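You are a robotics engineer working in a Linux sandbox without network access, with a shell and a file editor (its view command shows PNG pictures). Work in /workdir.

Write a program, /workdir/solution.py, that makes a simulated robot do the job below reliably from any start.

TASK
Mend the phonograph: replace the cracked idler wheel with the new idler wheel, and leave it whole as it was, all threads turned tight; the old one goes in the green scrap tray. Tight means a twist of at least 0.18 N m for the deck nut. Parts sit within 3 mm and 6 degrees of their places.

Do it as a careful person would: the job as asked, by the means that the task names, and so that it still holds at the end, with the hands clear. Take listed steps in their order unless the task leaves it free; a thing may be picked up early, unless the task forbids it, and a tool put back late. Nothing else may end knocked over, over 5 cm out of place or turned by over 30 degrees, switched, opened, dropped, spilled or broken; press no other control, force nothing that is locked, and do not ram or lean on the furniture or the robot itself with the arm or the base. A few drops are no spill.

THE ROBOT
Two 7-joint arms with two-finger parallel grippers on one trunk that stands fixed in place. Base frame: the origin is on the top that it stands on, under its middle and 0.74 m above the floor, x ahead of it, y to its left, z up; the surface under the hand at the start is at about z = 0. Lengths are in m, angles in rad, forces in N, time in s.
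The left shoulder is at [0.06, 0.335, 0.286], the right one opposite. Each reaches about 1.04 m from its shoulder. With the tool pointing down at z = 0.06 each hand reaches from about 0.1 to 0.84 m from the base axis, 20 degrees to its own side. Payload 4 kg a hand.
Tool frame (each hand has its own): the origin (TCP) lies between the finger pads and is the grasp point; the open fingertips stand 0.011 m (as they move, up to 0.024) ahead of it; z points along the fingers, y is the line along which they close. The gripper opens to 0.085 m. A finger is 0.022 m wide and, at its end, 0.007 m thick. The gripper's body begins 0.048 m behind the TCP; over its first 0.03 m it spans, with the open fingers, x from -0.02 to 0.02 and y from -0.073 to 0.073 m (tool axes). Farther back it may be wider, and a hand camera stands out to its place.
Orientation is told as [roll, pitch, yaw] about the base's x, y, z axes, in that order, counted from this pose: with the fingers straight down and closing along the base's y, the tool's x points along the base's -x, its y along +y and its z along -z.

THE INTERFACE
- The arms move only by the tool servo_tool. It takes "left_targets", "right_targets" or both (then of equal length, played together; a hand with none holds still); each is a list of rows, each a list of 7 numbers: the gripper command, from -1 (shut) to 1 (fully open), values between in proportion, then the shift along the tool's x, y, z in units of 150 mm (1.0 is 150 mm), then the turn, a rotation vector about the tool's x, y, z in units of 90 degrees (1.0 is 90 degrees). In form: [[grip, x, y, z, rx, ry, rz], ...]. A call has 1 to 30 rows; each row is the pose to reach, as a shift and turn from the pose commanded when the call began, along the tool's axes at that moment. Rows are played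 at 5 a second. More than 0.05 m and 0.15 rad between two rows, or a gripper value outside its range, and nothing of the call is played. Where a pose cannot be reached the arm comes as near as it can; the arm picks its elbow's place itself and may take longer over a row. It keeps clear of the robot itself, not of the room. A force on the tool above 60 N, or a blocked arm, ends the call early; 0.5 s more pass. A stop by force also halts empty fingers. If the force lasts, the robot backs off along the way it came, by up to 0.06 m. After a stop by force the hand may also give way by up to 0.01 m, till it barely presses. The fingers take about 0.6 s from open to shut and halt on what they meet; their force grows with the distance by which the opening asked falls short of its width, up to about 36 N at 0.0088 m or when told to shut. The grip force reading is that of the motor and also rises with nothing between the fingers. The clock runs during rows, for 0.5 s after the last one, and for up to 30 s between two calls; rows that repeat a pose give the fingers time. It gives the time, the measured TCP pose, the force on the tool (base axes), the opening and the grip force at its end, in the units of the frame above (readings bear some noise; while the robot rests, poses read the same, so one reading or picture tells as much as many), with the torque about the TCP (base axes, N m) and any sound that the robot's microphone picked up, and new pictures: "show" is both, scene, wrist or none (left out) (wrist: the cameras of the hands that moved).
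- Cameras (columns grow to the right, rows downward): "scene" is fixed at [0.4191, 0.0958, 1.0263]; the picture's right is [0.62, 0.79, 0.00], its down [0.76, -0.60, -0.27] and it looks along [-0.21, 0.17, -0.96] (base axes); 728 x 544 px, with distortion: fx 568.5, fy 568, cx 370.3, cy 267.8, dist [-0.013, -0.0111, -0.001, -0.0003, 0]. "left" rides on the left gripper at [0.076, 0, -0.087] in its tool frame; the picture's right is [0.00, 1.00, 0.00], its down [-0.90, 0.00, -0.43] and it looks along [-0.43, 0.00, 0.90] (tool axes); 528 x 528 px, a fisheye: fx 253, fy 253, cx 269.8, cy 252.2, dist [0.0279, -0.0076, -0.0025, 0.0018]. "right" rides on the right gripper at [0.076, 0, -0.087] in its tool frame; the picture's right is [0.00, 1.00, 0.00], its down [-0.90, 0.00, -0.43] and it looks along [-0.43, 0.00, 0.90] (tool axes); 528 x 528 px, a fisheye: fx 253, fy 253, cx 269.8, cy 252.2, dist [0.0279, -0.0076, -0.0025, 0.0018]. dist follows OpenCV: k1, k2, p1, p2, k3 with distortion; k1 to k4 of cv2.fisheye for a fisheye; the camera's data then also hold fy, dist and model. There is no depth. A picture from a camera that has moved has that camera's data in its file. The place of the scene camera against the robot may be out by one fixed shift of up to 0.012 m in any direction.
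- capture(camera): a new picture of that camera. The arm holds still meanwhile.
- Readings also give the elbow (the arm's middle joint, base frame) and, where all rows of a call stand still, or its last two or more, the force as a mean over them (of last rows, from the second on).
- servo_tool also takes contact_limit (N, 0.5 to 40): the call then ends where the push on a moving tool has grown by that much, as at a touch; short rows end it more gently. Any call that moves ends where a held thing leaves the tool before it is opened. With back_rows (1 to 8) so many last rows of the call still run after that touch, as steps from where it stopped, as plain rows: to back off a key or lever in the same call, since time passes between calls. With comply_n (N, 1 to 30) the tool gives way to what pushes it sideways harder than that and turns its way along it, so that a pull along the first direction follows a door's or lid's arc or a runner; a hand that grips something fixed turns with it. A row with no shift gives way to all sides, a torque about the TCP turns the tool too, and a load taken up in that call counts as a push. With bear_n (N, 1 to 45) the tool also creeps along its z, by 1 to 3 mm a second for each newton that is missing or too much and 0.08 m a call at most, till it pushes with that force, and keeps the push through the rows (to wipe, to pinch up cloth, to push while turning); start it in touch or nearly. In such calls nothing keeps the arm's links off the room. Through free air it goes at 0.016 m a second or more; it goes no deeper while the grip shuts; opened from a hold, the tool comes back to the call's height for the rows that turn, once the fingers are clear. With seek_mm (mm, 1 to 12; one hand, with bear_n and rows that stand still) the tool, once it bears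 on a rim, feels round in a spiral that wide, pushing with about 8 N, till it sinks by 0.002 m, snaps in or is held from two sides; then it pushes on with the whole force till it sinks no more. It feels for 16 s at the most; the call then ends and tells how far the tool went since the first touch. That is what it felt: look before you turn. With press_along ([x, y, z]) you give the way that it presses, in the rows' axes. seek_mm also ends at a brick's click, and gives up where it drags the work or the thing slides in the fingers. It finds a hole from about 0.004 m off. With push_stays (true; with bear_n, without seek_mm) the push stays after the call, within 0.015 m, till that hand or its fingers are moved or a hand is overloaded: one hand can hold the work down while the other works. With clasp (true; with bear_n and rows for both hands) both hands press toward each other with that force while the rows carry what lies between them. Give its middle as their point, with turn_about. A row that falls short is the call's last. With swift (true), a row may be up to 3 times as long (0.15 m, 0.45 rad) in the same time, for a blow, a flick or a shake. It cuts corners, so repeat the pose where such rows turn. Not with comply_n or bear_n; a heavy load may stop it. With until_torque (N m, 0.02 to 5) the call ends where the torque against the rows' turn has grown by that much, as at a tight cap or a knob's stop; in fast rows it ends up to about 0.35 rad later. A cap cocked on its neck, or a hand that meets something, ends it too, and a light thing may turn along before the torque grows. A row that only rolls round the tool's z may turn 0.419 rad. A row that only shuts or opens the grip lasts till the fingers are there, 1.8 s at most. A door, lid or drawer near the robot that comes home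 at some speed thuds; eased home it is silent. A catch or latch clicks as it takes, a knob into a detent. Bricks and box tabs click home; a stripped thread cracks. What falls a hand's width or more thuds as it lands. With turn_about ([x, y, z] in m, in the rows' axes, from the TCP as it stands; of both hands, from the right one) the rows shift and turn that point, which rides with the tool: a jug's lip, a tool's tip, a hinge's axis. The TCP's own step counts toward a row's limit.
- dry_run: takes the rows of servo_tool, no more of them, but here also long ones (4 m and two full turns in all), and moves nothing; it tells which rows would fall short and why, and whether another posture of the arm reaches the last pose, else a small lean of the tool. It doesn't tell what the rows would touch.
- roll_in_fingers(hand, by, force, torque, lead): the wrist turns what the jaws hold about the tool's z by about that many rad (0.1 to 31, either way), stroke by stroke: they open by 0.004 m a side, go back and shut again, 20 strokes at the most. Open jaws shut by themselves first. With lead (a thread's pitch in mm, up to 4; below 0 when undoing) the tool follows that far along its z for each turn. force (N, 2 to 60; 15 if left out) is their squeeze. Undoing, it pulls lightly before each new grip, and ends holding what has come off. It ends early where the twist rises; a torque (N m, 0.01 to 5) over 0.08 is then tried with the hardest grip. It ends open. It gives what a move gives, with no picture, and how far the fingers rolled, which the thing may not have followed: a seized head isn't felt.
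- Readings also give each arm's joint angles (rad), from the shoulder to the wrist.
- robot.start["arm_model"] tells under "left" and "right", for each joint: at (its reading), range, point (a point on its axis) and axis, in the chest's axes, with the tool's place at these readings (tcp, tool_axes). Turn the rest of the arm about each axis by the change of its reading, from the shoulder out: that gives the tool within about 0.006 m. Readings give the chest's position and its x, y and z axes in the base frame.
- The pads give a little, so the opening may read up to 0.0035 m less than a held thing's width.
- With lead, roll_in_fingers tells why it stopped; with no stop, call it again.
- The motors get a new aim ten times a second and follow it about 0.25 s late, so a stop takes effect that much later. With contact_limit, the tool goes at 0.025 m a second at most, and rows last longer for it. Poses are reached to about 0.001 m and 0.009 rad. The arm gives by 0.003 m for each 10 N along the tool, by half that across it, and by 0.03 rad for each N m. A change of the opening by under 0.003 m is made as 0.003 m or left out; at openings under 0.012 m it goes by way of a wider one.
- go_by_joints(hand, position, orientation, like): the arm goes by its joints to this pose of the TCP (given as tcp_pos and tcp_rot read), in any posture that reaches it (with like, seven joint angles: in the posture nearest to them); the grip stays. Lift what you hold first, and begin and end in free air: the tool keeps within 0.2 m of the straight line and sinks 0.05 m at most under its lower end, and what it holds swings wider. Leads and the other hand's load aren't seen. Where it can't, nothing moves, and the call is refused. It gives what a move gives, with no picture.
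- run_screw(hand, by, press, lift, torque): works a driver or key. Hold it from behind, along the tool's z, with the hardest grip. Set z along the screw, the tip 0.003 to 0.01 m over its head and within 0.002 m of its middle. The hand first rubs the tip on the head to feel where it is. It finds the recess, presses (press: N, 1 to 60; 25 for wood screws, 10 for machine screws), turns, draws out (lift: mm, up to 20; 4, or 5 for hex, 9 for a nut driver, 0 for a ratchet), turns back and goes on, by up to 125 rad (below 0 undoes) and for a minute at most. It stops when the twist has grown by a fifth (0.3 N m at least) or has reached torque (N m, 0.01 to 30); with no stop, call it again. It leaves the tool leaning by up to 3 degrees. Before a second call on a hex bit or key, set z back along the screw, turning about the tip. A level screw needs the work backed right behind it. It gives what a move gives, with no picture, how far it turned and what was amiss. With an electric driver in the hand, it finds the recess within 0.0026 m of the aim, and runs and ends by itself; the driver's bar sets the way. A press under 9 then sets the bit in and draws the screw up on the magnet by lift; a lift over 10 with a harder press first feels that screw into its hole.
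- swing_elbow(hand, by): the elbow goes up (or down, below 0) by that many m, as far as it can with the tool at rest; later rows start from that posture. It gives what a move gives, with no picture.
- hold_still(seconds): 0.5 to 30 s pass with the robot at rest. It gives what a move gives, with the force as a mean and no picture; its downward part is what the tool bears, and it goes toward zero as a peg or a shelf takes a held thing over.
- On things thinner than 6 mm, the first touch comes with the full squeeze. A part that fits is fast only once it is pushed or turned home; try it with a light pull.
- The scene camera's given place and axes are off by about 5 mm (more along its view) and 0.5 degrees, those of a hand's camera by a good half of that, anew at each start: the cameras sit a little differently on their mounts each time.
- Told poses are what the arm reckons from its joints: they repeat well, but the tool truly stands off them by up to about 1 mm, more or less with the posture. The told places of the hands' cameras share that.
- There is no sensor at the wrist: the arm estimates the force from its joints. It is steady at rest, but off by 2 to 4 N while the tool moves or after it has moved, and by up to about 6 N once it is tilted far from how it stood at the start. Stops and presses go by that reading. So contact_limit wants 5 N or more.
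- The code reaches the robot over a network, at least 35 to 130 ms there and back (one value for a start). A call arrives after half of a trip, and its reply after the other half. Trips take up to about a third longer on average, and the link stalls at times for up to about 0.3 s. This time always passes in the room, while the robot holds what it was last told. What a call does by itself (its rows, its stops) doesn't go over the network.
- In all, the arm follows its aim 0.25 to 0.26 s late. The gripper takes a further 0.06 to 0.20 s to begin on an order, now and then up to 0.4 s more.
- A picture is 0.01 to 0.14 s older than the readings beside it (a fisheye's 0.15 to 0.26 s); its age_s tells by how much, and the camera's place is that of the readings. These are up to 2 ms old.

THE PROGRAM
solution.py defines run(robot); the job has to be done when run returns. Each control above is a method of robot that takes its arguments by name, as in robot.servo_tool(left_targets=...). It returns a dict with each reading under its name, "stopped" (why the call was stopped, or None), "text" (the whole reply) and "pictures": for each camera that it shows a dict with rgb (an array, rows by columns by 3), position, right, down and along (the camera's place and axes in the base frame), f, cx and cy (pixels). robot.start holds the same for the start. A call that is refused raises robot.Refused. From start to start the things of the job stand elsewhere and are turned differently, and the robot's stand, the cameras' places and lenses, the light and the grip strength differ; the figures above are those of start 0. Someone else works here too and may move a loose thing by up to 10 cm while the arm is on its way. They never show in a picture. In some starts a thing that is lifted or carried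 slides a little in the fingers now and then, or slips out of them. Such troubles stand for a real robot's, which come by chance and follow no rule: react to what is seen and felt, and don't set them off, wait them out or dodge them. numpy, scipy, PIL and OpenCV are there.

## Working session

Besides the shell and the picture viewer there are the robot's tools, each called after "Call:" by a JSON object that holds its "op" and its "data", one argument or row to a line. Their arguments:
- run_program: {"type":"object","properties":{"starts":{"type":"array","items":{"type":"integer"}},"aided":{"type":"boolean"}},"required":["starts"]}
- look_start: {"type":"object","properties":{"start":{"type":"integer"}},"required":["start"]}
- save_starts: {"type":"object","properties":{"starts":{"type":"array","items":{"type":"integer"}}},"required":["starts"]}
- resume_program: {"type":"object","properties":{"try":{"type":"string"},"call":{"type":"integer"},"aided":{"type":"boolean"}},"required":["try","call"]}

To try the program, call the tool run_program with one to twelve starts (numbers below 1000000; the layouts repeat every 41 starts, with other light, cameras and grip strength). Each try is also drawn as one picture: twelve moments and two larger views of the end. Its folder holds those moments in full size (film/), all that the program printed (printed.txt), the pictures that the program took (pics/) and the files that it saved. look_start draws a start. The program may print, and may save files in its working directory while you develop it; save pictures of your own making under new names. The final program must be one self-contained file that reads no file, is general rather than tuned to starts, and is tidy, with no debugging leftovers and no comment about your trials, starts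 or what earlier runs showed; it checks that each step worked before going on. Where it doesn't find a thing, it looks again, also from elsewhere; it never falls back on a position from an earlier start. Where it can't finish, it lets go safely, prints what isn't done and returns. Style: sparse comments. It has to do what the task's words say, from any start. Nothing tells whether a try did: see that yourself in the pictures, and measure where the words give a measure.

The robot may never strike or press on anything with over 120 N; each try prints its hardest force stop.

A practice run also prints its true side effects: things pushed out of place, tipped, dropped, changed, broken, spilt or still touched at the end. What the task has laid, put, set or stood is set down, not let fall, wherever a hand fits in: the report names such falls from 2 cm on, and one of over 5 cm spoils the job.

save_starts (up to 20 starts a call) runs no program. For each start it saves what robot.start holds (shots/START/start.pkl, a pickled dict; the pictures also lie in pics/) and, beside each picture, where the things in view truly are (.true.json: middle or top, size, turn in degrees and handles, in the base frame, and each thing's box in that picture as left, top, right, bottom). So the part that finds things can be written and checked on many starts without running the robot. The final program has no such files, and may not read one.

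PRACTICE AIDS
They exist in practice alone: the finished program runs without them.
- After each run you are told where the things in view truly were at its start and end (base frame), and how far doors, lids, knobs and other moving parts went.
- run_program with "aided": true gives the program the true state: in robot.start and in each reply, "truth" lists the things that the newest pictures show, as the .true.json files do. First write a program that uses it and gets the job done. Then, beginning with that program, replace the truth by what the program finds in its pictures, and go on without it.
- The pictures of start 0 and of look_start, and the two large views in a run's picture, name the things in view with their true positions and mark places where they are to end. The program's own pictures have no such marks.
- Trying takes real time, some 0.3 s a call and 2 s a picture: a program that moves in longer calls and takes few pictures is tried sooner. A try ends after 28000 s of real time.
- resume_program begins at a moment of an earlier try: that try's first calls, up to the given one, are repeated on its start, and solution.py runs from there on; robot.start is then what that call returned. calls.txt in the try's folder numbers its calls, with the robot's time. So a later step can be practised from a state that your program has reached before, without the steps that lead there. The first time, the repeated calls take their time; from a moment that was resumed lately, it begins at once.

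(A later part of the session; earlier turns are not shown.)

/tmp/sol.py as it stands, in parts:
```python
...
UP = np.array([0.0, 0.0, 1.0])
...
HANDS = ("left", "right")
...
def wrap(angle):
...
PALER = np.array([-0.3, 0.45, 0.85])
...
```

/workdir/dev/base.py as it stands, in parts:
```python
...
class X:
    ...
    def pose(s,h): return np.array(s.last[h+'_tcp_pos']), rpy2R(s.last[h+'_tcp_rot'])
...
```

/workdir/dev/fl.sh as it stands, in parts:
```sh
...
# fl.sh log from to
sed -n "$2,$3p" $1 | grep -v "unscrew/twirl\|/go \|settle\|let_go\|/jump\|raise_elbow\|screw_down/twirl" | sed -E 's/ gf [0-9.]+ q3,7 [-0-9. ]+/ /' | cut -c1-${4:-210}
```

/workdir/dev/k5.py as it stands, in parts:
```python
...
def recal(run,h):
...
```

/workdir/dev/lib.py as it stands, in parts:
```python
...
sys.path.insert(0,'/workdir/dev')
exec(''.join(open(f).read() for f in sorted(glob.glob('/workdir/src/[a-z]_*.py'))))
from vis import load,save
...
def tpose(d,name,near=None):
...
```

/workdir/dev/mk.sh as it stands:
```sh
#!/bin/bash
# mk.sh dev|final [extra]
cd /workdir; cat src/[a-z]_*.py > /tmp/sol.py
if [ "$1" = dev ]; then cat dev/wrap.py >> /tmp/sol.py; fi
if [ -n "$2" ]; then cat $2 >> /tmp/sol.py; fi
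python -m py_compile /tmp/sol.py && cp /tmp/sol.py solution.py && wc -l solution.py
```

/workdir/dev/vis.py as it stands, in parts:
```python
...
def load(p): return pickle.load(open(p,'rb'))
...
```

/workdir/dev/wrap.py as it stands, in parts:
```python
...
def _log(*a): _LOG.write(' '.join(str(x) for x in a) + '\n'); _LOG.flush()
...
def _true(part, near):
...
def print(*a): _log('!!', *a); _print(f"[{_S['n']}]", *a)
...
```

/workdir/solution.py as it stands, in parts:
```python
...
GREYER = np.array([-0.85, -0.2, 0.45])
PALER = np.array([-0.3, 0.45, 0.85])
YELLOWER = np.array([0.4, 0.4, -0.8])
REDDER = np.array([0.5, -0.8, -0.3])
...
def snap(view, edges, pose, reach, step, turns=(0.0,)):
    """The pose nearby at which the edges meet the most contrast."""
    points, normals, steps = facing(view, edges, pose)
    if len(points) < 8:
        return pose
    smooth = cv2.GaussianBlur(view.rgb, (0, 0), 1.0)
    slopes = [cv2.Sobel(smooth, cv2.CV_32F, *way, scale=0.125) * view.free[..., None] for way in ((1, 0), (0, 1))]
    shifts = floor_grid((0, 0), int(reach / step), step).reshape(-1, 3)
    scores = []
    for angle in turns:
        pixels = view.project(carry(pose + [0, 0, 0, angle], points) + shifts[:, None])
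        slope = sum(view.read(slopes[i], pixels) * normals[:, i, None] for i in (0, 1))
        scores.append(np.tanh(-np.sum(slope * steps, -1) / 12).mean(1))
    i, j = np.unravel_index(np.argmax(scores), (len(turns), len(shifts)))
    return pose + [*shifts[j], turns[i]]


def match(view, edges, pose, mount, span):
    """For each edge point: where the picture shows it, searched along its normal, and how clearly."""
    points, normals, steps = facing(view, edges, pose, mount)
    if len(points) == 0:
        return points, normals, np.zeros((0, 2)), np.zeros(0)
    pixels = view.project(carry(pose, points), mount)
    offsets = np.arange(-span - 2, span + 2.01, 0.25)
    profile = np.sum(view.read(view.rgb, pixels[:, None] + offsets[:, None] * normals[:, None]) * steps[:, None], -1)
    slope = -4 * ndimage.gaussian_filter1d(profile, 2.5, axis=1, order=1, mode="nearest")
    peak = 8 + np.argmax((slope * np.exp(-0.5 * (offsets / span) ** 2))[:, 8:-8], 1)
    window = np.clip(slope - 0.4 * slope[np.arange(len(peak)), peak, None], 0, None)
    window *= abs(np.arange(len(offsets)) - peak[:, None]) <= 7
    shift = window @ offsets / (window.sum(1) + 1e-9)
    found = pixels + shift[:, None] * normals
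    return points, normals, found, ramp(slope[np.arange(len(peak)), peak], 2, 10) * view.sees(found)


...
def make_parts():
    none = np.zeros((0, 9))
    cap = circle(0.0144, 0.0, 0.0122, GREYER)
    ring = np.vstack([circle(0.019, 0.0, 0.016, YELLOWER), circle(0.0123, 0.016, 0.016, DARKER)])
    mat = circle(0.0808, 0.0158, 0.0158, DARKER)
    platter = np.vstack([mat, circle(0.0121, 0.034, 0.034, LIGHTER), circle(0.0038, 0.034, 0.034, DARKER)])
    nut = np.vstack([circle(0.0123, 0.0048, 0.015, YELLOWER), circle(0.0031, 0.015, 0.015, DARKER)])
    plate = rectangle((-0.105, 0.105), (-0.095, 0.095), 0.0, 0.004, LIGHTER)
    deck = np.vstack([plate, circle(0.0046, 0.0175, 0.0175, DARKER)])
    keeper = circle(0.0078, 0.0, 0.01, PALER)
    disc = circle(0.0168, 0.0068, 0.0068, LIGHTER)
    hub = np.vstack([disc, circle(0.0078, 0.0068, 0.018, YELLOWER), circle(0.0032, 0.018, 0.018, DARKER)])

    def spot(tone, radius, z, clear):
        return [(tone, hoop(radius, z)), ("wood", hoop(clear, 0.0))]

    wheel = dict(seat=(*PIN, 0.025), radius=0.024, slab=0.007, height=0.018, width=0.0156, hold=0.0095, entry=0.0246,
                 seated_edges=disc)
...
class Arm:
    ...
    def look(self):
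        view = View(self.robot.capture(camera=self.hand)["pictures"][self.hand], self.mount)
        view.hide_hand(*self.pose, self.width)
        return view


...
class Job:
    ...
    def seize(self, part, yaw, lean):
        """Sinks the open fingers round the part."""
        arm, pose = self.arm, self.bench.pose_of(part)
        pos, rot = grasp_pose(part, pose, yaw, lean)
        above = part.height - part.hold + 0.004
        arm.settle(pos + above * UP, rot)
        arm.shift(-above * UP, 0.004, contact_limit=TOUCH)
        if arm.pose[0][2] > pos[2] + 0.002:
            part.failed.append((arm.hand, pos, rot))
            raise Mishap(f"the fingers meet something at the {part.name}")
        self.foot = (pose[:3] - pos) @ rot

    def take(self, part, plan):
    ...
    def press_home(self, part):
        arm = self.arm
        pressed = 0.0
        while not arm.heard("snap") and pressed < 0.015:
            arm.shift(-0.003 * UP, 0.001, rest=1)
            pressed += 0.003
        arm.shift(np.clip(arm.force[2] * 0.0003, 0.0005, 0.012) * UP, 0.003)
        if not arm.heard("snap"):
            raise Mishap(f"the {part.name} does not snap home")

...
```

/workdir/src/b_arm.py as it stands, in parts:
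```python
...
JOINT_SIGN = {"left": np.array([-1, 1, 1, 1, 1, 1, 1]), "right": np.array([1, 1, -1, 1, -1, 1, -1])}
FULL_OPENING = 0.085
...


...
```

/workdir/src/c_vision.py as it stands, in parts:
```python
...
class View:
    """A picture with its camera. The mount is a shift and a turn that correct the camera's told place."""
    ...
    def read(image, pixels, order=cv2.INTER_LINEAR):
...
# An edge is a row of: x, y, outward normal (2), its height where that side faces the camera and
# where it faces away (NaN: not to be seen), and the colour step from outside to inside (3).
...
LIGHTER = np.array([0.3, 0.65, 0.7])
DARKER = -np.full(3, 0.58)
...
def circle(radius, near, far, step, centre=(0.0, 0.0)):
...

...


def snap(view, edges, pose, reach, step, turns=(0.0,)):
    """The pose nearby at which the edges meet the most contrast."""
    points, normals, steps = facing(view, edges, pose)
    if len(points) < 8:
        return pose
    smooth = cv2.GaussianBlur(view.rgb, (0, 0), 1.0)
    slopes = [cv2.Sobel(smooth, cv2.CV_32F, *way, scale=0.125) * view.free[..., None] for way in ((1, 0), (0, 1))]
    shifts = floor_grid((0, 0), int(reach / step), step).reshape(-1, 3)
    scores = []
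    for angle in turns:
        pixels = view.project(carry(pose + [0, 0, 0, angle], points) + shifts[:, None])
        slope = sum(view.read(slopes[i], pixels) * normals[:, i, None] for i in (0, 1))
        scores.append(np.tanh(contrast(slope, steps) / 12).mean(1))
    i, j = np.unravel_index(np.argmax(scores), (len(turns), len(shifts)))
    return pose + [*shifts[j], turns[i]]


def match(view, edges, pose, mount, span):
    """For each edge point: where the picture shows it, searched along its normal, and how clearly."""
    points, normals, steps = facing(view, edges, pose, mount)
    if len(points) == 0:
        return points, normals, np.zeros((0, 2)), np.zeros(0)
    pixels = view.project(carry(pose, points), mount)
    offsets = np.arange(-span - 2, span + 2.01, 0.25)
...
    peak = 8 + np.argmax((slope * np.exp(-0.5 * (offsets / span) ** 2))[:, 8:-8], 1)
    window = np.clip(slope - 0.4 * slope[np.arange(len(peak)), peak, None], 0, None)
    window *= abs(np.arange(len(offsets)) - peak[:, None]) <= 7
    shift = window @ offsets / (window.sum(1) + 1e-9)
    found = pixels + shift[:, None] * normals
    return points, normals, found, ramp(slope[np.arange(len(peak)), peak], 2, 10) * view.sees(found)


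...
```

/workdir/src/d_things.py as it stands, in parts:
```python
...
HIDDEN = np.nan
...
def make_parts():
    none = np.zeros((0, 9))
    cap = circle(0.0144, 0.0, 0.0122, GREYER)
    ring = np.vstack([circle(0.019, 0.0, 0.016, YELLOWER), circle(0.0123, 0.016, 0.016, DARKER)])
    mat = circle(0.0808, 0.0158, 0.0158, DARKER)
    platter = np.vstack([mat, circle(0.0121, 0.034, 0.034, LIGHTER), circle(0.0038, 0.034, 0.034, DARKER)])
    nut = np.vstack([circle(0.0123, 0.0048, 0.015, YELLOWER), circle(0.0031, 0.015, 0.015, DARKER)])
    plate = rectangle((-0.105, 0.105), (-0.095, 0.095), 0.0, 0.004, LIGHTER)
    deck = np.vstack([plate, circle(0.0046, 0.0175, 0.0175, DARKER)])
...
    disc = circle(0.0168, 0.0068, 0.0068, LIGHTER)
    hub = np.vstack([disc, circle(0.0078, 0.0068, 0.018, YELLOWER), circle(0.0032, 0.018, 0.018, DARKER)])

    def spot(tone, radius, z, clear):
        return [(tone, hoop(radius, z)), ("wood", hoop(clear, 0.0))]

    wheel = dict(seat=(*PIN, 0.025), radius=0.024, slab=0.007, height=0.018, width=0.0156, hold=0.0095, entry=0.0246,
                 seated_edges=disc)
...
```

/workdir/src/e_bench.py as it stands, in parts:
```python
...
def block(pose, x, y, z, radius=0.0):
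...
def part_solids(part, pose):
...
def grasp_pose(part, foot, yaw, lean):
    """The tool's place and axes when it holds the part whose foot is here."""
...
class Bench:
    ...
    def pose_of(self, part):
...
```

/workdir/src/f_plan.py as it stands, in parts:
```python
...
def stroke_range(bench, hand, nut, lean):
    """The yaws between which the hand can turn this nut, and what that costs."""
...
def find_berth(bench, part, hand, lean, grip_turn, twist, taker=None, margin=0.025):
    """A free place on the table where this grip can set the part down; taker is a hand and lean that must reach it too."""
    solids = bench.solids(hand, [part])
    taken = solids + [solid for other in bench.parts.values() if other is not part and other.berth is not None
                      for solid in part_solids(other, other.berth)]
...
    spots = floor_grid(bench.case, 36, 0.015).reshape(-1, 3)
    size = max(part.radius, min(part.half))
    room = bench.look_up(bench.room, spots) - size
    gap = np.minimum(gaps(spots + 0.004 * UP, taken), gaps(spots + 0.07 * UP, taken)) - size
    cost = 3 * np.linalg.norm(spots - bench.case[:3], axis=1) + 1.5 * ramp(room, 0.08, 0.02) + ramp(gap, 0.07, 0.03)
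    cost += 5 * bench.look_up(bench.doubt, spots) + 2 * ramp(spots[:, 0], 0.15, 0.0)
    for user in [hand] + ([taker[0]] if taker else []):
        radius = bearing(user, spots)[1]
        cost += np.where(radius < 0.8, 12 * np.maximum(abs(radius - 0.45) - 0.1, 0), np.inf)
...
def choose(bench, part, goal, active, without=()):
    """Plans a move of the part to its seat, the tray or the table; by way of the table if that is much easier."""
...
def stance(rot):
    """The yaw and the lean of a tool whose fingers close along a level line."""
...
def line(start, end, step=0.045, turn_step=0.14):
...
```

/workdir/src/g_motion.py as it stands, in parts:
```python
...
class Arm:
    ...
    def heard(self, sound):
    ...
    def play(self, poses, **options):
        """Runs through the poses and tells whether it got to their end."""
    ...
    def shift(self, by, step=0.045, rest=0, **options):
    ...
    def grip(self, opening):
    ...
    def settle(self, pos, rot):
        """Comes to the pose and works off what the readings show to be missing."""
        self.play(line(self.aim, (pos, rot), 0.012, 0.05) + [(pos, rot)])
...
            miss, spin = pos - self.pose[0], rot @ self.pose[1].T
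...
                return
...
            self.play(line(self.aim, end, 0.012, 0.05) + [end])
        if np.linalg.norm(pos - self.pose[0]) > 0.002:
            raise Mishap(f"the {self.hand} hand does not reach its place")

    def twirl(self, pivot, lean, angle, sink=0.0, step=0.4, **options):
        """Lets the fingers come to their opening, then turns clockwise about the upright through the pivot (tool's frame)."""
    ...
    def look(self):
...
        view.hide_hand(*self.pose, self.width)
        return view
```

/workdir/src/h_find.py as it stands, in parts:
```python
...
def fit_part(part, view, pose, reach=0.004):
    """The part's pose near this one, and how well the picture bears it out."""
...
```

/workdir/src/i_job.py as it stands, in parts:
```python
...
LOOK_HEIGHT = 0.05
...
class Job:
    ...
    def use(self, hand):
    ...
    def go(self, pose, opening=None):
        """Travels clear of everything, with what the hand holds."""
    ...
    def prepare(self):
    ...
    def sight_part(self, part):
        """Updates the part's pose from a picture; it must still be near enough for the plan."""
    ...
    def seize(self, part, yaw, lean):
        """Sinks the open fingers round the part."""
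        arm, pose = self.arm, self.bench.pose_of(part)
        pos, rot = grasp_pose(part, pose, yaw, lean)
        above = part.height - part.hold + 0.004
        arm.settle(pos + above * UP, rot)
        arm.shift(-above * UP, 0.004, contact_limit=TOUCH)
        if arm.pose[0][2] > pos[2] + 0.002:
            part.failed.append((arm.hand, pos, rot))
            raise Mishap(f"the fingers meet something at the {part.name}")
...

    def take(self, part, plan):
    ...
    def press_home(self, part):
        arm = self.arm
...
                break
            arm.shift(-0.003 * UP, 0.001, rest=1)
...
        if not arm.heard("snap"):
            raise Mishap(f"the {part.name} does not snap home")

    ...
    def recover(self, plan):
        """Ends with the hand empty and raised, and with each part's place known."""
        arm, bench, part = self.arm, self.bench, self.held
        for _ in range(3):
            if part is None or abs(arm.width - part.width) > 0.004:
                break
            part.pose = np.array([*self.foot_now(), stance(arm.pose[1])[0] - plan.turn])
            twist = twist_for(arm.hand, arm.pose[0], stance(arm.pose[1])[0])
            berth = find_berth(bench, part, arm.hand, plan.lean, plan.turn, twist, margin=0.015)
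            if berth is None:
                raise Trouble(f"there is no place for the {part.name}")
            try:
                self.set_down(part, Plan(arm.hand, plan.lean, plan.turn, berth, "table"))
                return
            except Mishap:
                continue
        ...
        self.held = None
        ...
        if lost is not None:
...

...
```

```bash
cd /workdir && cat > dev/ed.py <<'EOF'
def rep(f,a,b,n=1):
    p='/workdir/src/'+f+'.py' if '/' not in f else f; s=open(p).read()
    assert s.count(a)==n,(f,s.count(a),a)
    open(p,'w').write(s.replace(a,b))
EOF
python - <<'EOF'
exec(open('/workdir/dev/ed.py').read())
rep('b_arm',"FULL_OPENING = 0.085\n","FULL_OPENING = 0.085\nCAMERA_PLACE = np.array([0.076, 0.0, -0.087])\n")
rep('g_motion','''        view = View(self.robot.capture(camera=self.hand)["pictures"][self.hand], self.mount)
''','''        """A picture whose camera is placed by the TCP's reading, so that what it shows is in the frame the hand moves in."""
        picture = self.robot.capture(camera=self.hand)["pictures"][self.hand]
        view = View({**picture, "position": self.pose[0] + self.pose[1] @ CAMERA_PLACE}, self.mount)
''')
rep('g_motion','''        for _ in range(3):
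            miss, spin = pos - self.pose[0], rot @ self.pose[1].T
            if np.linalg.norm(miss * [1, 1, 0.5]) < 0.00035 and Rotation.from_matrix(spin).magnitude() < 0.007:
                return
            end = self.aim[0] + miss, spin @ self.aim[1]
''','''        for _ in range(4):
            miss, spin = pos - self.pose[0], rot @ self.pose[1].T
            askew = Rotation.from_matrix(spin).magnitude() > 0.013
            if np.linalg.norm(miss * [1, 1, 0.4]) < 0.0004 and not askew:
                return
            end = self.aim[0] + 0.8 * miss, spin @ self.aim[1] if askew else self.aim[1]
''')
# agnostic edges
rep('c_vision','''# where it faces away (NaN: not to be seen), and the colour step from outside to inside (3).
''','''# where it faces away (NaN: not to be seen), and the colour step from outside to inside (3).
ANY_STEP = np.zeros(3)
''')
rep('c_vision','''def snap(view''','''def contrast(slopes, steps):
    return np.where(steps.any(-1), -np.sum(slopes * steps, -1), 0.8 * np.linalg.norm(slopes, axis=-1))


def snap(view''')
rep('c_vision',"np.tanh(-np.sum(slope * steps, -1) / 12)","np.tanh(contrast(slope, steps) / 12)")
rep('c_vision','''    profile = np.sum(view.read(view.rgb, pixels[:, None] + offsets[:, None] * normals[:, None]) * steps[:, None], -1)
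    slope = -4 * ndimage.gaussian_filter1d(profile, 2.5, axis=1, order=1, mode="nearest")
''','''    profile = view.read(view.rgb, pixels[:, None] + offsets[:, None] * normals[:, None])
    slope = contrast(4 * ndimage.gaussian_filter1d(profile, 2.5, axis=1, order=1, mode="nearest"), steps[:, None])
''')
rep('c_vision',"PALER = np.array([-0.3, 0.45, 0.85])\n","")
rep('d_things',"keeper = circle(0.0078, 0.0, 0.01, PALER)","keeper = np.vstack([circle(0.0078, 0.0097, 0.0097, ANY_STEP), circle(0.0079, 0.0, HIDDEN, ANY_STEP)])")
rep('f_plan','''                      for solid in part_solids(other, other.berth)]
''','''                      for solid in part_solids(other, other.berth)]
    taken.append(block(bench.tray, (-0.05, 0.05), (-0.05, 0.05), (0, 0.022)))
''')
rep('i_job','''        self.foot = (pose[:3] - pos) @ rot
''','''        self.foot = (pose[:3] - arm.pose[0]) @ arm.pose[1] * [1, 0, 1]
''')
rep('i_job','''        pressed = 0.0
        while not arm.heard("snap") and pressed < 0.015:
            arm.shift(-0.003 * UP, 0.001, rest=1)
            pressed += 0.003
        arm.shift(np.clip(arm.force[2] * 0.0003, 0.0005, 0.012) * UP, 0.003)
''','''        for _ in range(12):
            if arm.heard("snap") or arm.force[2] > 46:
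                break
            arm.shift(-0.003 * UP, 0.001, rest=1)
        arm.play(line(arm.aim, (arm.pose[0] - 0.001 * UP, arm.aim[1]), 0.003) + [(arm.pose[0] - 0.001 * UP, arm.aim[1])])
''')
EOF
cat > dev/k6.py <<'EOF'
__name__='x'
exec(open('dev/k5.py').read())
for run in sorted(glob.glob('runs/016_*')):
    run=os.path.basename(run); R={h:recal(run,h) for h in HANDS}; out=[]
    for d in R['left'][0]:
        st=d['state']; k=st['parts']['keeper cap']
        held=st['held']=='keeper cap'
        t=tpose(d,'keeper cap')
        if t is None or not(held or (not k[0] and k[1] is not None and d['ctx']=='take/sight_part/look' and np.linalg.norm((d['pose'][0]-t[:3])[:2])<0.02)): continue
        v=rv(run,d['n'],R[d['hand']][3]); p=make_parts()['keeper cap']
        ps,s=fit_part(p,v,t+[.002,-.001,0,0],0.004); out.append(f"{'H' if held else 'T'}{((ps-t)[:2]*1e3).round(1)}{s:.2f}")
    print(run,' '.join(out))
EOF
python dev/k6.py
```

```text
016_start0 T[-0.4  0. ]1.00 H[-0.3 -0.2]0.63
016_start17 T[0.  0.1]1.00 H[0.6 0.4]0.43 T[-0.4  0.6]1.00 H[0.3 0.3]0.53 T[-0.1 -0.3]1.00 H[ 0.2 -0.2]0.43 T[0.5 0.1]0.96 H[-0.4 -0.1]0.48 T[-0.3  0.6]1.00 H[-0.3 -0.2]0.48 T[0.5 0. ]0.96 H[-0.3  0.6]0.48 T[-0.   0.2]1.00 H[ 0.3 -0.1]0.48 T[ 0.  -0.2]0.96 H[-0.4  0.1]0.48 T[0.  0.7]1.00 H[-0.3 -0.1]0.52 T[-0.  -0.3]1.00 H[0.2 0.4]0.48
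016_start23 T[-0.4  1.3]0.96 H[-0.9  0.9]0.63 T[-0.2  1. ]1.00 H[-1.8  1.2]0.47 T[-0.7  1.4]0.96 H[-1.1  2. ]0.53 T[-0.1  1.4]0.96 H[-0.6  1.6]0.62 T[-0.8  1.6]0.86 T[-0.6  1.5]1.00 H[-1.   1.2]0.58 T[-0.8  1.6]0.96 H[-1.   0.7]0.58 T[-0.3  1.4]0.93 H[-1.5  1.2]0.38 T[-0.5  1.2]1.00 H[-0.9  1.3]0.54
016_start26 
016_start3 T[0.4 0.1]0.96 H[-0.5  0.7]0.67 T[-0.7 -0.4]0.96 H[ 0.1 -0.2]0.58 T[-0.7 -0.5]0.96 H[-0.1  0.1]0.67 T[-0.4 -0.2]0.96 H[ 0.  -0.3]0.62 T[-0.4 -0.9]1.00 H[-0.2  0. ]0.42 T[-0.3 -0.2]0.96 H[-0.8 -0. ]0.73 T[-0.2 -0.4]1.00 H[-0.2 -0.7]0.52 T[-0.2 -0. ]1.00 H[-0.7 -0.3]0.57 T[-0.3 -0.4]1.00 H[0.4 0. ]0.53 T[-0.6 -0.6]1.00 H[-0.2  0.4]0.58
016_start6 T[0.8 0. ]1.00 H[1. 1.]0.44 T[ 0.3 -0. ]0.89 T[ 0.5 -0.4]0.93 T[ 0.4 -0.3]0.89 T[0.2 0. ]0.89 T[ 0.4 -0.1]0.93 T[ 0.4 -0.1]0.89 T[ 0.2 -0.1]0.89 T[ 0.1 -0.4]0.89 H[1.2 0.9]0.57 T[0.6 0.3]0.86 H[0.6 0.3]0.48
```

```bash
cd /workdir && cat > dev/x_torque.py <<'EOF'

def _run(robot):
    job = Job(robot); job.prepare(); bench = job.bench; nut = bench.parts['front nut']
    plan = choose(bench, nut, 'table', job.arm.hand); job.use(plan.hand); arm = job.arm
    lo, hi, _ = stroke_range(bench, arm.hand, nut, plan.lean); yaw = (lo + hi) / 2
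    pos, rot = grasp_pose(nut, bench.pose_of(nut), yaw, plan.lean)
    job.go((pos + LOOK_HEIGHT * UP, rot), nut.opening); job.sight_part(nut); job.seize(nut, yaw, plan.lean)
    def rec(tag):
        r = robot.hold_still(seconds=0.5); c = robot.capture(camera=arm.hand); t = _true(nut, bench.pose_of(nut))
        cs = [x for x in c['truth'] if 'case' in x['name']]
        _log('TQ', tag, 'hand', round(np.degrees(wrap(stance(arm.pose[1])[0] - yaw)), 1), 'nut', t and round(np.degrees(t[0][3]), 1), 'case', cs and cs[0].get('yaw'), 'Tz', r[arm.hand + '_wrist_torque'][2], 'w', arm.width, 'gf', r[arm.hand + '_grasp_force'], arm.sounds, list(c.keys()) if tag == 'open' else '')
    rec('open'); arm.grip(0.0); rec('shut')
    for d, n in ((-0.06, 12), (0.06, 24), (-0.06, 10)):
        for i in range(n):
            arm.twirl(job.foot, plan.lean, d); rec('cw' if d > 0 else 'ccw')
    arm.grip(nut.opening); rec('end')
EOF
dev/mk.sh dev dev/x_torque.py
```

```text
1558 solution.py
```

Call:
{"op": "run_program", "data": {
  "starts": [0,3,17,23],
  "aided": true
}}

```text
start 0: the program ran to its end; ended at 199 s after 186 calls; force stops 0; side effects: none; picture: runs/017_start0/film.png
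truly, at the start (base frame, m): phonograph case middle [0.301, 0.177, 0.053], turned 66.0 degrees; new idler wheel middle [0.053, -0.089, 0.009], turned 9.0 degrees; deck plate middle [0.286, 0.156, 0.064], turned 66.0 degrees; turntable platter middle [0.286, 0.156, 0.079], turned 66.0 degrees; singles adaptor ring middle [0.286, 0.156, 0.086], turned 66.0 degrees; deck nut middle [0.18, 0.108, 0.067], turned 66.0 degrees; deck nut middle [0.391, 0.205, 0.067], turned 66.0 degrees; spindle cap middle [0.286, 0.156, 0.104], turned 66.0 degrees; green scrap tray top [0.223, 0.446, 0.004], turned -87.0 degrees; scrap tray middle [0.223, 0.446, 0.011], turned 93.0 degrees
truly, at the end (base frame, m): phonograph case middle [0.301, 0.177, 0.053], turned 66.0 degrees; new idler wheel middle [0.053, -0.089, 0.009], turned 9.0 degrees; deck plate middle [0.286, 0.156, 0.064], turned 66.0 degrees; turntable platter middle [0.286, 0.156, 0.079], turned 66.0 degrees; singles adaptor ring middle [0.286, 0.156, 0.086], turned 66.0 degrees; deck nut middle [0.18, 0.108, 0.067], turned 66.0 degrees; deck nut middle [0.391, 0.205, 0.067], turned 73.0 degrees; spindle cap middle [0.286, 0.156, 0.104], turned 66.0 degrees; green scrap tray top [0.223, 0.446, 0.004], turned -87.0 degrees; scrap tray middle [0.223, 0.446, 0.011], turned 93.0 degrees
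end 198.4 s 186 calls, cpu 9

start 3: the program ran to its end; ended at 200 s after 184 calls; force stops 0; side effects: none; picture: runs/017_start3/film.png
truly, at the start (base frame, m): phonograph case middle [0.392, 0.161, 0.053], turned -170.0 degrees; new idler wheel middle [0.591, 0.03, 0.009], turned 20.0 degrees; deck plate middle [0.417, 0.161, 0.064], turned -170.0 degrees; turntable platter middle [0.417, 0.161, 0.079], turned -170.0 degrees; singles adaptor ring middle [0.417, 0.161, 0.086], turned -170.0 degrees; deck nut middle [0.516, 0.1, 0.067], turned -170.0 degrees; deck nut middle [0.318, 0.222, 0.067], turned -170.0 degrees; spindle cap middle [0.417, 0.161, 0.104], turned -170.0 degrees; green scrap tray top [0.132, 0.0, 0.004], turned -5.0 degrees; leaflet middle [0.523, -0.249, 0.133], turned 164.0 degrees; scrap tray middle [0.132, 0.0, 0.011], turned 175.0 degrees
truly, at the end (base frame, m): phonograph case middle [0.392, 0.161, 0.053], turned -170.0 degrees; new idler wheel middle [0.591, 0.03, 0.009], turned 20.0 degrees; deck plate middle [0.417, 0.161, 0.064], turned -170.0 degrees; turntable platter middle [0.417, 0.161, 0.079], turned -170.0 degrees; singles adaptor ring middle [0.417, 0.161, 0.086], turned -170.0 degrees; deck nut middle [0.516, 0.1, 0.067], turned -170.0 degrees; deck nut middle [0.318, 0.222, 0.067], turned 170.0 degrees; spindle cap middle [0.417, 0.161, 0.104], turned -170.0 degrees; green scrap tray top [0.132, 0.0, 0.004], turned -5.0 degrees; scrap tray middle [0.132, 0.0, 0.011], turned 175.0 degrees
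end 199.4 s 184 calls, cpu 10

start 17: the program ran to its end; ended at 207 s after 185 calls; force stops 0; side effects: none; picture: runs/017_start17/film.png
truly, at the start (base frame, m): phonograph case middle [0.453, 0.123, 0.053], turned 173.0 degrees; new idler wheel middle [0.528, -0.083, 0.009], turned 173.0 degrees; deck plate middle [0.477, 0.115, 0.064], turned 173.0 degrees; turntable platter middle [0.477, 0.115, 0.079], turned 173.0 degrees; singles adaptor ring middle [0.477, 0.115, 0.086], turned 173.0 degrees; deck nut middle [0.554, 0.028, 0.067], turned 173.0 degrees; deck nut middle [0.4, 0.202, 0.067], turned 173.0 degrees; spindle cap middle [0.477, 0.115, 0.104], turned 173.0 degrees; green scrap tray top [0.249, -0.086, 0.004], turned -32.0 degrees; scrap tray middle [0.249, -0.086, 0.011], turned 148.0 degrees; leaflet middle [0.405, -0.355, 0.133], turned 168.0 degrees
truly, at the end (base frame, m): phonograph case middle [0.453, 0.123, 0.053], turned 173.0 degrees; new idler wheel middle [0.528, -0.083, 0.009], turned 173.0 degrees; deck plate middle [0.477, 0.115, 0.064], turned 173.0 degrees; turntable platter middle [0.477, 0.115, 0.079], turned 173.0 degrees; singles adaptor ring middle [0.477, 0.115, 0.086], turned 173.0 degrees; deck nut middle [0.554, 0.028, 0.067], turned 173.0 degrees; deck nut middle [0.4, 0.202, 0.067], turned 174.0 degrees; spindle cap middle [0.477, 0.115, 0.104], turned 173.0 degrees; green scrap tray top [0.249, -0.086, 0.004], turned -32.0 degrees; scrap tray middle [0.249, -0.086, 0.011], turned 148.0 degrees
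end 206.9 s 185 calls, cpu 9

start 23: the program ran to its end; ended at 210 s after 185 calls; force stops 0; side effects: rp platter is still touched; picture: runs/017_start23/film.png
truly, at the start (base frame, m): phonograph case middle [0.435, -0.069, 0.053], turned -172.0 degrees; new idler wheel middle [0.672, 0.037, 0.009], turned -110.0 degrees; deck plate middle [0.461, -0.071, 0.064], turned -172.0 degrees; turntable platter middle [0.461, -0.071, 0.079], turned -172.0 degrees; singles adaptor ring middle [0.461, -0.071, 0.086], turned -172.0 degrees; deck nut middle [0.557, -0.135, 0.067], turned -172.0 degrees; deck nut middle [0.364, -0.006, 0.067], turned -172.0 degrees; spindle cap middle [0.461, -0.071, 0.104], turned -172.0 degrees; green scrap tray top [0.377, 0.18, 0.004], turned 109.0 degrees; leaflet middle [0.388, -0.349, 0.133], turned 177.0 degrees; scrap tray middle [0.377, 0.18, 0.011], turned -71.0 degrees
truly, at the end (base frame, m): phonograph case middle [0.435, -0.069, 0.053], turned -172.0 degrees; new idler wheel middle [0.672, 0.037, 0.009], turned -110.0 degrees; deck plate middle [0.461, -0.071, 0.064], turned -172.0 degrees; turntable platter middle [0.461, -0.071, 0.079], turned -173.0 degrees; singles adaptor ring middle [0.461, -0.071, 0.086], turned -173.0 degrees; deck nut middle [0.557, -0.135, 0.067], turned -172.0 degrees; deck nut middle [0.364, -0.006, 0.067], turned -152.0 degrees; spindle cap middle [0.461, -0.071, 0.104], turned -172.0 degrees; green scrap tray top [0.377, 0.18, 0.004], turned 109.0 degrees; scrap tray middle [0.377, 0.18, 0.011], turned -71.0 degrees; leaflet middle [0.388, -0.349, 0.133], turned 177.0 degrees
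end 209.6 s 185 calls, cpu 9
```

```bash
cd /workdir && grep "TQ open" runs/017_start0/log.txt | cut -c1-400; for s in 0 3 17 23; do echo "== $s"; grep "^TQ" runs/017_start$s/log.txt | awk '{printf "%s:%s/%s/%s/%.1f ", substr($2,1,3),$4,$6,$10,$12*1000} END{print ""}'; grep "^TQ" runs/017_start$s/log.txt | tail -2 | cut -c1-120; done; grep settle runs/017_start*/log.txt | cut -d: -f2 | cut -c1-110
```

```text
TQ open hand 0.3 nut 66.0 case 66.0 Tz -0.22 w 0.0397 gf 0.0 [] ['stopped', 'text', 'taken', 'truth', 'pictures']
== 0
ope:0.3/66.0/-0.22/39.7 shu:0.0/67.0/-0.01/25.6 ccw:3.5/70.0/-0.12/25.6 ccw:7.0/74.0/-0.12/25.6 ccw:10.2/77.0/-0.05/25.6 ccw:13.9/81.0/-0.12/25.6 ccw:17.2/85.0/-0.08/25.6 ccw:20.7/88.0/-0.08/25.6 ccw:24.1/92.0/-0.08/25.6 ccw:27.4/95.0/-0.18/25.6 ccw:30.8/99.0/-0.11/25.6 ccw:34.2/102.0/-0.11/25.6 ccw:37.8/106.0/-0.22/25.6 ccw:41.5/110.0/-0.04/25.6 cw:38.1/107.0/-0.2/25.6 cw:34.4/103.0/-0.07/25.6 cw:31.3/100.0/-0.11/25.6 cw:27.6/96.0/-0.17/25.6 cw:24.1/93.0/0.01/25.6 cw:20.7/89.0/-0.14/25.6 cw:17.1/86.0/0.07/25.6 cw:14.0/83.0/-0.11/25.6 cw:10.4/79.0/-0.08/25.6 cw:7.0/76.0/-0.17/25.6 cw:3.5/73.0/-0.15/25.6 cw:0.2/71.0/-0.03/25.2 cw:-3.5/72.0/-0.2/24.8 cw:-6.7/72.0/-0.11/24.4 cw:-10.1/69.0/-0.15/23.9 cw:-13.5/66.0/-0.24/23.9 cw:-17.0/63.0/-0.24/23.9 cw:-20.1/60.0/0.13/23.9 cw:-23.7/57.0/-0.22/23.9 cw:-27.1/54.0/0.21/23.9 cw:-30.2/51.0/-0.18/23.9 cw:-33.6/48.0/0.09/23.9 cw:-36.8/45.0/0.15/23.9 cw:-40.1/42.0/0.17/24.4 ccw:-38.5/43.0/-0.14/23.9 ccw:-35.1/45.0/-0.11/23.9 ccw:-31.3/49.0/-0.05/23.9 ccw:-27.7/52.0/0.02/23.9 ccw:-24.2/56.0/-0.3/23.9 ccw:-20.9/59.0/-0.23/23.9 ccw:-17.4/63.0/-0.08/23.9 ccw:-14.0/66.0/-0.15/23.9 ccw:-10.3/70.0/-0.06/23.9 ccw:-6.9/73.0/-0.18/23.9 end:-6.9/73.0/-0.13/39.3 
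TQ ccw hand -6.9 nut 73.0 case 66.0 Tz -0.18 w 0.0239 gf 35.9 [] 
TQ end hand -6.9 nut 73.0 case 66.0 Tz -0.13 w 0.0393 gf 0.0 [] 
== 3
ope:0.1/-170.0/0.05/38.9 shu:0.3/-171.0/0.09/25.1 ccw:3.8/-171.0/0.09/24.8 ccw:7.1/-172.0/0.03/24.4 ccw:10.5/-169.0/-0.07/24.1 ccw:14.1/-165.0/-0.06/24.1 ccw:17.3/-162.0/0.0/24.1 ccw:20.7/-159.0/0.0/24.1 ccw:24.4/-155.0/-0.02/24.1 ccw:28.0/-152.0/-0.04/24.1 ccw:31.2/-149.0/0.06/24.1 ccw:34.9/-145.0/0.06/24.1 ccw:38.1/-142.0/0.05/24.1 ccw:41.4/-138.0/-0.05/24.1 cw:38.4/-141.0/-0.07/24.1 cw:34.8/-145.0/-0.05/24.1 cw:31.2/-149.0/-0.05/24.1 cw:28.0/-152.0/-0.15/24.1 cw:24.5/-155.0/-0.15/24.1 cw:21.1/-159.0/-0.11/24.1 cw:17.6/-162.0/-0.07/24.1 cw:14.0/-166.0/0.04/24.1 cw:10.8/-169.0/-0.15/24.1 cw:7.3/-173.0/-0.17/24.1 cw:3.9/-176.0/0.0/24.1 cw:0.7/-179.0/-0.03/24.1 cw:-2.5/177.0/0.12/24.1 cw:-5.8/174.0/-0.05/24.1 cw:-9.2/171.0/0.31/24.1 cw:-12.6/168.0/0.32/24.1 cw:-15.8/165.0/0.04/24.4 cw:-19.3/163.0/0.16/24.4 cw:-22.4/160.0/0.46/24.4 cw:-26.5/159.0/0.16/24.8 cw:-29.7/158.0/0.3/25.1 cw:-33.3/157.0/0.12/25.7 cw:-36.8/157.0/0.34/25.7 cw:-39.9/157.0/0.15/25.7 ccw:-38.0/157.0/-0.1/25.7 ccw:-34.2/157.0/-0.07/25.7 ccw:-31.0/157.0/0.13/25.1 ccw:-27.0/157.0/0.33/24.4 ccw:-24.2/157.0/0.04/24.1 ccw:-21.3/157.0/-0.39/24.1 ccw:-17.8/160.0/-0.02/24.4 ccw:-14.4/163.0/-0.32/24.4 ccw:-10.7/167.0/-0.4/24.4 ccw:-7.2/170.0/-0.23/24.4 end:-6.6/170.0/-0.1/39.3 
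TQ ccw hand -7.2 nut 170.0 case -170.0 Tz -0.23 w 0.0244 gf 39.8 [] 
TQ end hand -6.6 nut 170.0 case -170.0 Tz -0.1 w 0.0393 gf 0.0 [] 
== 17
ope:-0.2/173.0/0.09/39.6 shu:-0.3/174.0/-0.03/25.3 ccw:3.5/178.0/0.12/25.3 ccw:7.0/-178.0/0.15/24.8 ccw:10.2/-174.0/0.09/24.8 ccw:13.7/-171.0/-0.02/24.8 ccw:17.3/-167.0/0.14/24.8 ccw:20.4/-159.0/0.2/23.9 ccw:24.0/-155.0/0.14/23.9 ccw:27.4/-152.0/0.11/23.9 ccw:30.9/-148.0/0.07/23.9 ccw:34.5/-145.0/0.14/23.9 ccw:37.7/-141.0/0.18/23.9 ccw:41.2/-138.0/0.09/23.9 cw:38.0/-141.0/0.12/23.9 cw:34.4/-145.0/0.13/23.9 cw:30.9/-148.0/0.07/23.9 cw:27.6/-151.0/0.17/23.9 cw:24.0/-155.0/0.2/23.9 cw:20.5/-158.0/0.11/23.9 cw:17.3/-162.0/0.04/23.9 cw:13.7/-165.0/0.08/23.9 cw:10.2/-169.0/0.1/23.9 cw:7.0/-172.0/0.18/23.9 cw:3.3/-175.0/0.1/23.9 cw:-0.0/-179.0/0.17/23.9 cw:-3.4/178.0/0.0/23.9 cw:-6.7/175.0/0.07/23.9 cw:-10.2/171.0/-0.04/23.9 cw:-13.4/168.0/0.2/23.9 cw:-16.8/165.0/0.12/23.9 cw:-20.7/162.0/0.04/23.9 cw:-23.5/159.0/0.16/23.9 cw:-26.8/156.0/0.33/23.9 cw:-30.1/153.0/0.4/23.9 cw:-33.6/150.0/0.34/24.4 cw:-36.8/147.0/0.25/24.4 cw:-40.4/146.0/0.32/24.8 ccw:-38.0/146.0/0.14/24.4 ccw:-35.2/146.0/0.21/23.9 ccw:-31.9/149.0/-0.04/24.4 ccw:-28.3/152.0/0.05/24.4 ccw:-24.7/156.0/0.09/24.4 ccw:-21.2/159.0/-0.12/24.4 ccw:-17.5/163.0/-0.02/24.4 ccw:-13.8/167.0/0.04/23.9 ccw:-10.6/171.0/0.12/23.9 ccw:-7.0/174.0/0.16/23.9 end:-7.0/174.0/0.1/39.1 
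TQ ccw hand -7.0 nut 174.0 case 173.0 Tz 0.16 w 0.0239 gf 35.8 [] 
TQ end hand -7.0 nut 174.0 case 173.0 Tz 0.1 w 0.0391 gf 0.2 [] 
== 23
ope:-0.0/-172.0/0.11/38.4 shu:-0.0/-172.0/0.03/25.9 ccw:3.4/-169.0/0.09/25.6 ccw:6.9/-166.0/0.14/25.6 ccw:10.3/-162.0/0.05/25.6 ccw:13.7/-159.0/0.07/25.6 ccw:17.0/-156.0/0.01/25.6 ccw:20.7/-152.0/0.09/25.6 ccw:23.9/-149.0/0.09/25.6 ccw:27.4/-145.0/0.08/25.6 ccw:30.9/-142.0/0.09/25.6 ccw:34.1/-139.0/0.09/25.6 ccw:37.7/-135.0/0.04/25.6 ccw:41.1/-132.0/0.04/25.6 cw:38.1/-135.0/0.13/25.6 cw:34.4/-139.0/0.15/25.6 cw:31.0/-142.0/0.06/25.6 cw:27.4/-146.0/0.06/25.6 cw:24.1/-149.0/0.15/25.6 cw:20.7/-152.0/0.02/25.6 cw:17.3/-156.0/0.08/25.6 cw:13.8/-159.0/-0.06/25.6 cw:10.2/-163.0/0.01/25.6 cw:7.0/-166.0/0.13/25.6 cw:3.5/-170.0/0.22/25.6 cw:0.2/-173.0/0.0/25.6 cw:-3.3/-177.0/0.29/25.6 cw:-6.7/180.0/0.08/25.6 cw:-9.7/177.0/0.41/25.6 cw:-13.1/174.0/0.46/25.6 cw:-16.7/174.0/0.32/25.9 cw:-20.4/174.0/0.03/25.9 cw:-23.7/174.0/0.11/25.9 cw:-27.5/174.0/-0.1/25.6 cw:-30.6/174.0/-0.08/25.6 cw:-34.3/174.0/0.03/25.3 cw:-38.1/175.0/-0.15/24.3 cw:-40.9/174.0/0.14/24.0 ccw:-38.3/177.0/0.13/24.0 ccw:-34.9/-179.0/-0.08/24.0 ccw:-31.3/-176.0/0.24/24.0 ccw:-27.6/-172.0/0.24/24.0 ccw:-24.3/-169.0/0.12/24.0 ccw:-20.6/-165.0/0.12/24.0 ccw:-17.6/-162.0/-0.01/24.0 ccw:-13.8/-159.0/0.06/24.0 ccw:-10.4/-155.0/0.07/24.0 ccw:-6.8/-152.0/0.06/24.0 end:-6.8/-152.0/0.13/38.7 
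TQ ccw hand -6.8 nut -152.0 case -172.0 Tz 0.06 w 0.024 gf 33.2 [] 
TQ end hand -6.8 nut -152.0 case -172.0 Tz 0.13 w 0.0387 gf 0.1 [] 
35 80.7 seize/settle r 4 [0.3913, 0.2041, 0.1024] [0.002, -0.001, -2.121] F [-0.5, 0.2, 1.1] Tz -0.16 w 0.0397
36 81.7 seize/settle r 2 [0.392, 0.2053, 0.1017] [0.0, -0.001, -2.121] F [-0.4, -0.4, 1.3] Tz -0.2 w 0.0397 gf
37 82.8 seize/settle r 2 [0.392, 0.2053, 0.1028] [0.0, -0.001, -2.121] F [-0.6, -0.8, 1.3] Tz -0.1 w 0.0397 gf
38 83.8 seize/settle r 2 [0.3914, 0.2044, 0.102] [0.0, -0.001, -2.121] F [-0.5, -0.2, 1.6] Tz -0.07 w 0.0397 g
39 84.8 seize/settle r 2 [0.3921, 0.2053, 0.1014] [0.0, -0.001, -2.121] F [0.1, -0.9, 1.3] Tz -0.12 w 0.0397 g
37 95.0 seize/settle l 4 [0.3987, 0.2031, 0.102] [0.002, -0.004, 2.779] F [0.0, 0.0, 0.5] Tz 0.11 w 0.0396 gf 
38 96.0 seize/settle l 2 [0.3998, 0.2022, 0.1025] [0.002, -0.002, 2.779] F [-0.7, -0.1, 0.4] Tz 0.03 w 0.0396 
37 95.0 seize/settle r 4 [0.364, -0.0051, 0.1031] [-0.001, 0.004, -2.129] F [0.1, -0.8, 0.7] Tz 0.05 w 0.0387 
38 96.0 seize/settle r 2 [0.3639, -0.0064, 0.1023] [-0.001, 0.004, -2.129] F [0.5, -0.9, 0.5] Tz 0.07 w 0.0387
36 94.2 seize/settle l 4 [0.317, 0.2204, 0.1022] [0.007, -0.005, 2.744] F [-1.6, 0.7, -0.4] Tz 0.09 w 0.0389 g
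37 95.2 seize/settle l 2 [0.3178, 0.221, 0.1024] [0.007, -0.005, 2.744] F [-2.1, 1.1, 0.4] Tz 0.0 w 0.0389 gf 
```

```bash
cd /workdir && python - <<'EOF'
import pickle,glob
for n in (35,385,470):
    d=pickle.load(open(f'runs/016_start0/v{n:03d}.pkl','rb'))
    print(n,[(t['name'][-8:],t['centre'],t['yaw'],t['foot_top_z']) for t in d['truth'] if 'nut' in t['name'] or 'case' in t['name']])
print([t for t in d['truth'] if 'nut' in t['name']][0])
EOF
sed -n '383,456p' runs/016_start0/log.txt | grep "screw_down/twirl" | awk 'NR%2==1' | sed -E 's/ gf [0-9.]+ q3,7 [-0-9. ]+/ /; s/stopped in row ([0-9]+) \((left|right) hand\): .*/STOP\1 /' | cut -c1-140
```

```text
35 [('aph case', [0.301, 0.177, 0.053], 66.0, [0.0, 0.105]), ('deck nut', [0.18, 0.108, 0.067], 66.0, [0.059, 0.074]), ('deck nut', [0.391, 0.205, 0.067], 66.0, [0.059, 0.074])]
385 [('aph case', [0.3, 0.177, 0.053], 66.0, [0.0, 0.105]), ('deck nut', [0.18, 0.108, 0.067], -135.0, [0.059, 0.074]), ('deck nut', [0.391, 0.205, 0.067], -164.0, [0.059, 0.074])]
470 [('aph case', [0.3, 0.177, 0.053], 66.0, [0.0, 0.105]), ('deck nut', [0.18, 0.108, 0.067], -135.0, [0.059, 0.074]), ('deck nut', [0.391, 0.205, 0.067], -164.0, [0.059, 0.074])]
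{'name': 'deck nut', 'centre': [0.18, 0.108, 0.067], 'size': [0.026, 0.026, 0.015], 'yaw': -135.0, 'tilt': 0, 'foot_top_z': [0.059, 0.074]}
325 727.5 fit/screw_down/twirl l 9 [0.1804, 0.1077, 0.091] [-0.002, -0.003, 0.485] F [-2.8, 4.7, 0.6] Tz -0.08 w 0.0256 
327 734.8 fit/screw_down/twirl l 9 [0.1805, 0.1074, 0.0907] [-0.002, -0.004, 0.489] F [-1.6, 3.2, 0.5] Tz -0.04 w 0.0256 
329 741.5 fit/screw_down/twirl l 9 [0.1804, 0.1074, 0.0906] [-0.004, 0.0, 0.485] F [-2.8, 3.0, 2.3] Tz 0.03 w 0.0256 
331 748.6 fit/screw_down/twirl l 9 [0.1796, 0.1074, 0.0893] [-0.003, -0.002, 0.482] F [-3.8, -1.2, -0.2] Tz -0.16 w 0.0252 
333 756.3 fit/screw_down/twirl l 9 [0.1795, 0.1074, 0.0888] [-0.002, 0.003, 0.487] F [-5.6, 0.9, -0.8] Tz 0.01 w 0.0252 
335 761.4 fit/screw_down/twirl l 9 [0.1804, 0.1077, 0.0889] [-0.002, -0.002, -2.681] F [-0.2, -0.4, -0.8] Tz -0.05 w 0.0252 STOP2 
338 767.9 fit/screw_down/twirl l 18 [0.1804, 0.1075, 0.0894] [0.0, -0.002, 3.109] F [-0.2, -1.7, -2.3] Tz -0.14 w 0.0248 STOP11 
344 779.0 fit/screw_down/twirl l 18 [0.1804, 0.1075, 0.0888] [0.003, -0.002, 2.63] F [-0.3, -0.2, -0.6] Tz -0.18 w 0.026 
346 784.3 fit/screw_down/twirl l 9 [0.1803, 0.1075, 0.0886] [0.002, 0.002, 1.445] F [0.6, -0.2, -1.1] Tz -0.04 w 0.0244 STOP7 
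352 795.6 fit/screw_down/twirl l 18 [0.1805, 0.1073, 0.0886] [-0.002, 0.0, 2.634] F [-0.1, -0.5, -1.2] Tz -0.09 w 0.0252 
354 800.8 fit/screw_down/twirl l 9 [0.179, 0.1087, 0.0884] [-0.002, 0.0, 0.488] F [-6.5, 2.0, -0.4] Tz -0.1 w 0.0239 
356 808.3 fit/screw_down/twirl l 9 [0.1801, 0.108, 0.0876] [-0.003, -0.005, 0.489] F [-4.7, 2.4, -1.8] Tz -0.11 w 0.0239 
358 815.3 fit/screw_down/twirl l 9 [0.1799, 0.1085, 0.087] [-0.005, -0.005, 0.49] F [-4.6, 1.9, -0.4] Tz -0.19 w 0.0239 
360 821.9 fit/screw_down/twirl l 9 [0.1802, 0.1081, 0.0872] [-0.002, 0.001, 2.505] F [1.6, 0.3, -0.6] Tz -0.08 w 0.0239 STOP5 
366 833.0 fit/screw_down/twirl l 18 [0.1791, 0.1084, 0.0871] [-0.002, -0.003, 2.637] F [-2.3, 2.0, -1.7] Tz -0.03 w 0.026 
368 838.1 fit/screw_down/twirl l 9 [0.1803, 0.1085, 0.0869] [-0.002, 0.0, 0.487] F [-0.3, 4.2, -1.2] Tz -0.15 w 0.0256 
370 845.5 fit/screw_down/twirl l 9 [0.1799, 0.1083, 0.0863] [-0.004, 0.0, 1.138] F [0.5, 0.0, -1.4] Tz 0.02 w 0.0244 STOP9 
376 854.5 fit/screw_down/twirl l 18 [0.1806, 0.1083, 0.0856] [-0.002, -0.005, -2.749] F [1.8, 0.3, -1.6] Tz -0.41 w 0.0239 STOP5 
381 860.6 fit/screw_down/twirl l 18 [0.1804, 0.1083, 0.0862] [0.002, -0.002, -2.751] F [-1.3, 0.2, 0.9] Tz -0.18 w 0.0239 STOP5 
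```

```bash
cd /workdir && grep -l "roll_in_fingers" runs/*/solution.py runs/*/calls.txt 2>/dev/null | head; for f in $(grep -l "roll_in_fingers" runs/*/calls.txt); do d=$(dirname $f); echo == $d; grep -i "roll\|twist" $d/printed.txt | cut -c1-420 | head -8; done
```

```text
runs/006_start3/solution.py
runs/007_start3/solution.py
runs/014_start3/solution.py
runs/006_start3/calls.txt
runs/007_start3/calls.txt
runs/008_start3/calls.txt
runs/009_start3/calls.txt
runs/010_start3/calls.txt
runs/011_start3/calls.txt
runs/012_start3/calls.txt
== runs/006_start3
roll 141.2 [0.5162, 0.0993, 0.0887] [0.005, 0.002, 2.578] F [-0.4, -0.6, -0.9] T [-0.06, 0.03, -0.01] w 0.038 gf 0.0 
   >> fingers rolled: -12.008 | strokes: 5
{'stopped': None, 'time_s': 141.2, 'fingers rolled': -12.008, 'strokes': 5}
roll 200.7 [0.5162, 0.0994, 0.0905] [-0.015, -0.002, -1.131] F [-0.4, 0.0, -0.4] T [-0.08, -0.11, -0.15] w 0.038 gf 0.1 
   >> fingers rolled: -12.008 | strokes: 5
{'stopped': None, 'time_s': 200.7, 'fingers rolled': -12.008, 'strokes': 5}
roll 270.0 [0.5162, 0.0998, 0.0934] [-0.014, -0.015, -1.686] F [-1.1, 0.5, 0.0] T [-0.16, -0.17, -0.09] w 0.038 gf 0.1 
   >> fingers rolled: -12.008 | strokes: 5
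== runs/007_start3
roll 381.3 [0.3176, 0.2211, 0.089] [-0.014, -0.002, 0.515] F [-0.7, -0.4, 0.1] T [0.07, -0.16, 0.08] w 0.0389 gf 0.1 
   >> fingers rolled: -13.09 | strokes: 5
roll 451.8 [0.3178, 0.2211, 0.092] [-0.005, -0.018, 0.523] F [0.4, -1.4, -0.1] T [0.12, 0.02, -0.1] w 0.0373 gf 0.0 
   >> fingers rolled: -12.566 | strokes: 5
roll 520.0 [0.3181, 0.2212, 0.1004] [0.005, -0.014, 0.522] F [-0.3, -1.4, -0.5] T [0.28, -0.02, -0.02] w 0.0241 gf 40.1 it has come off its thread and is still held
   >> fingers rolled: -12.566 | strokes: 5 | stopped: it has come off its thread and is still held
== runs/008_start3
== runs/009_start3
== runs/010_start3
== runs/011_start3
== runs/012_start3
== runs/013_start3
== runs/014_start3
rif 1088.6 [0.5162, 0.1012, 0.0885] [-0.003, -0.009, 1.333] F [0.5, 0.6, -0.4] T [-0.14, 0.12, -0.08] w 0.038 gf 0.1 the twist at the wrist rose to the torque asked for
   >> fingers rolled: 1.239 | strokes: 3 | stopped: the twist at the wrist rose to the torque asked for
```

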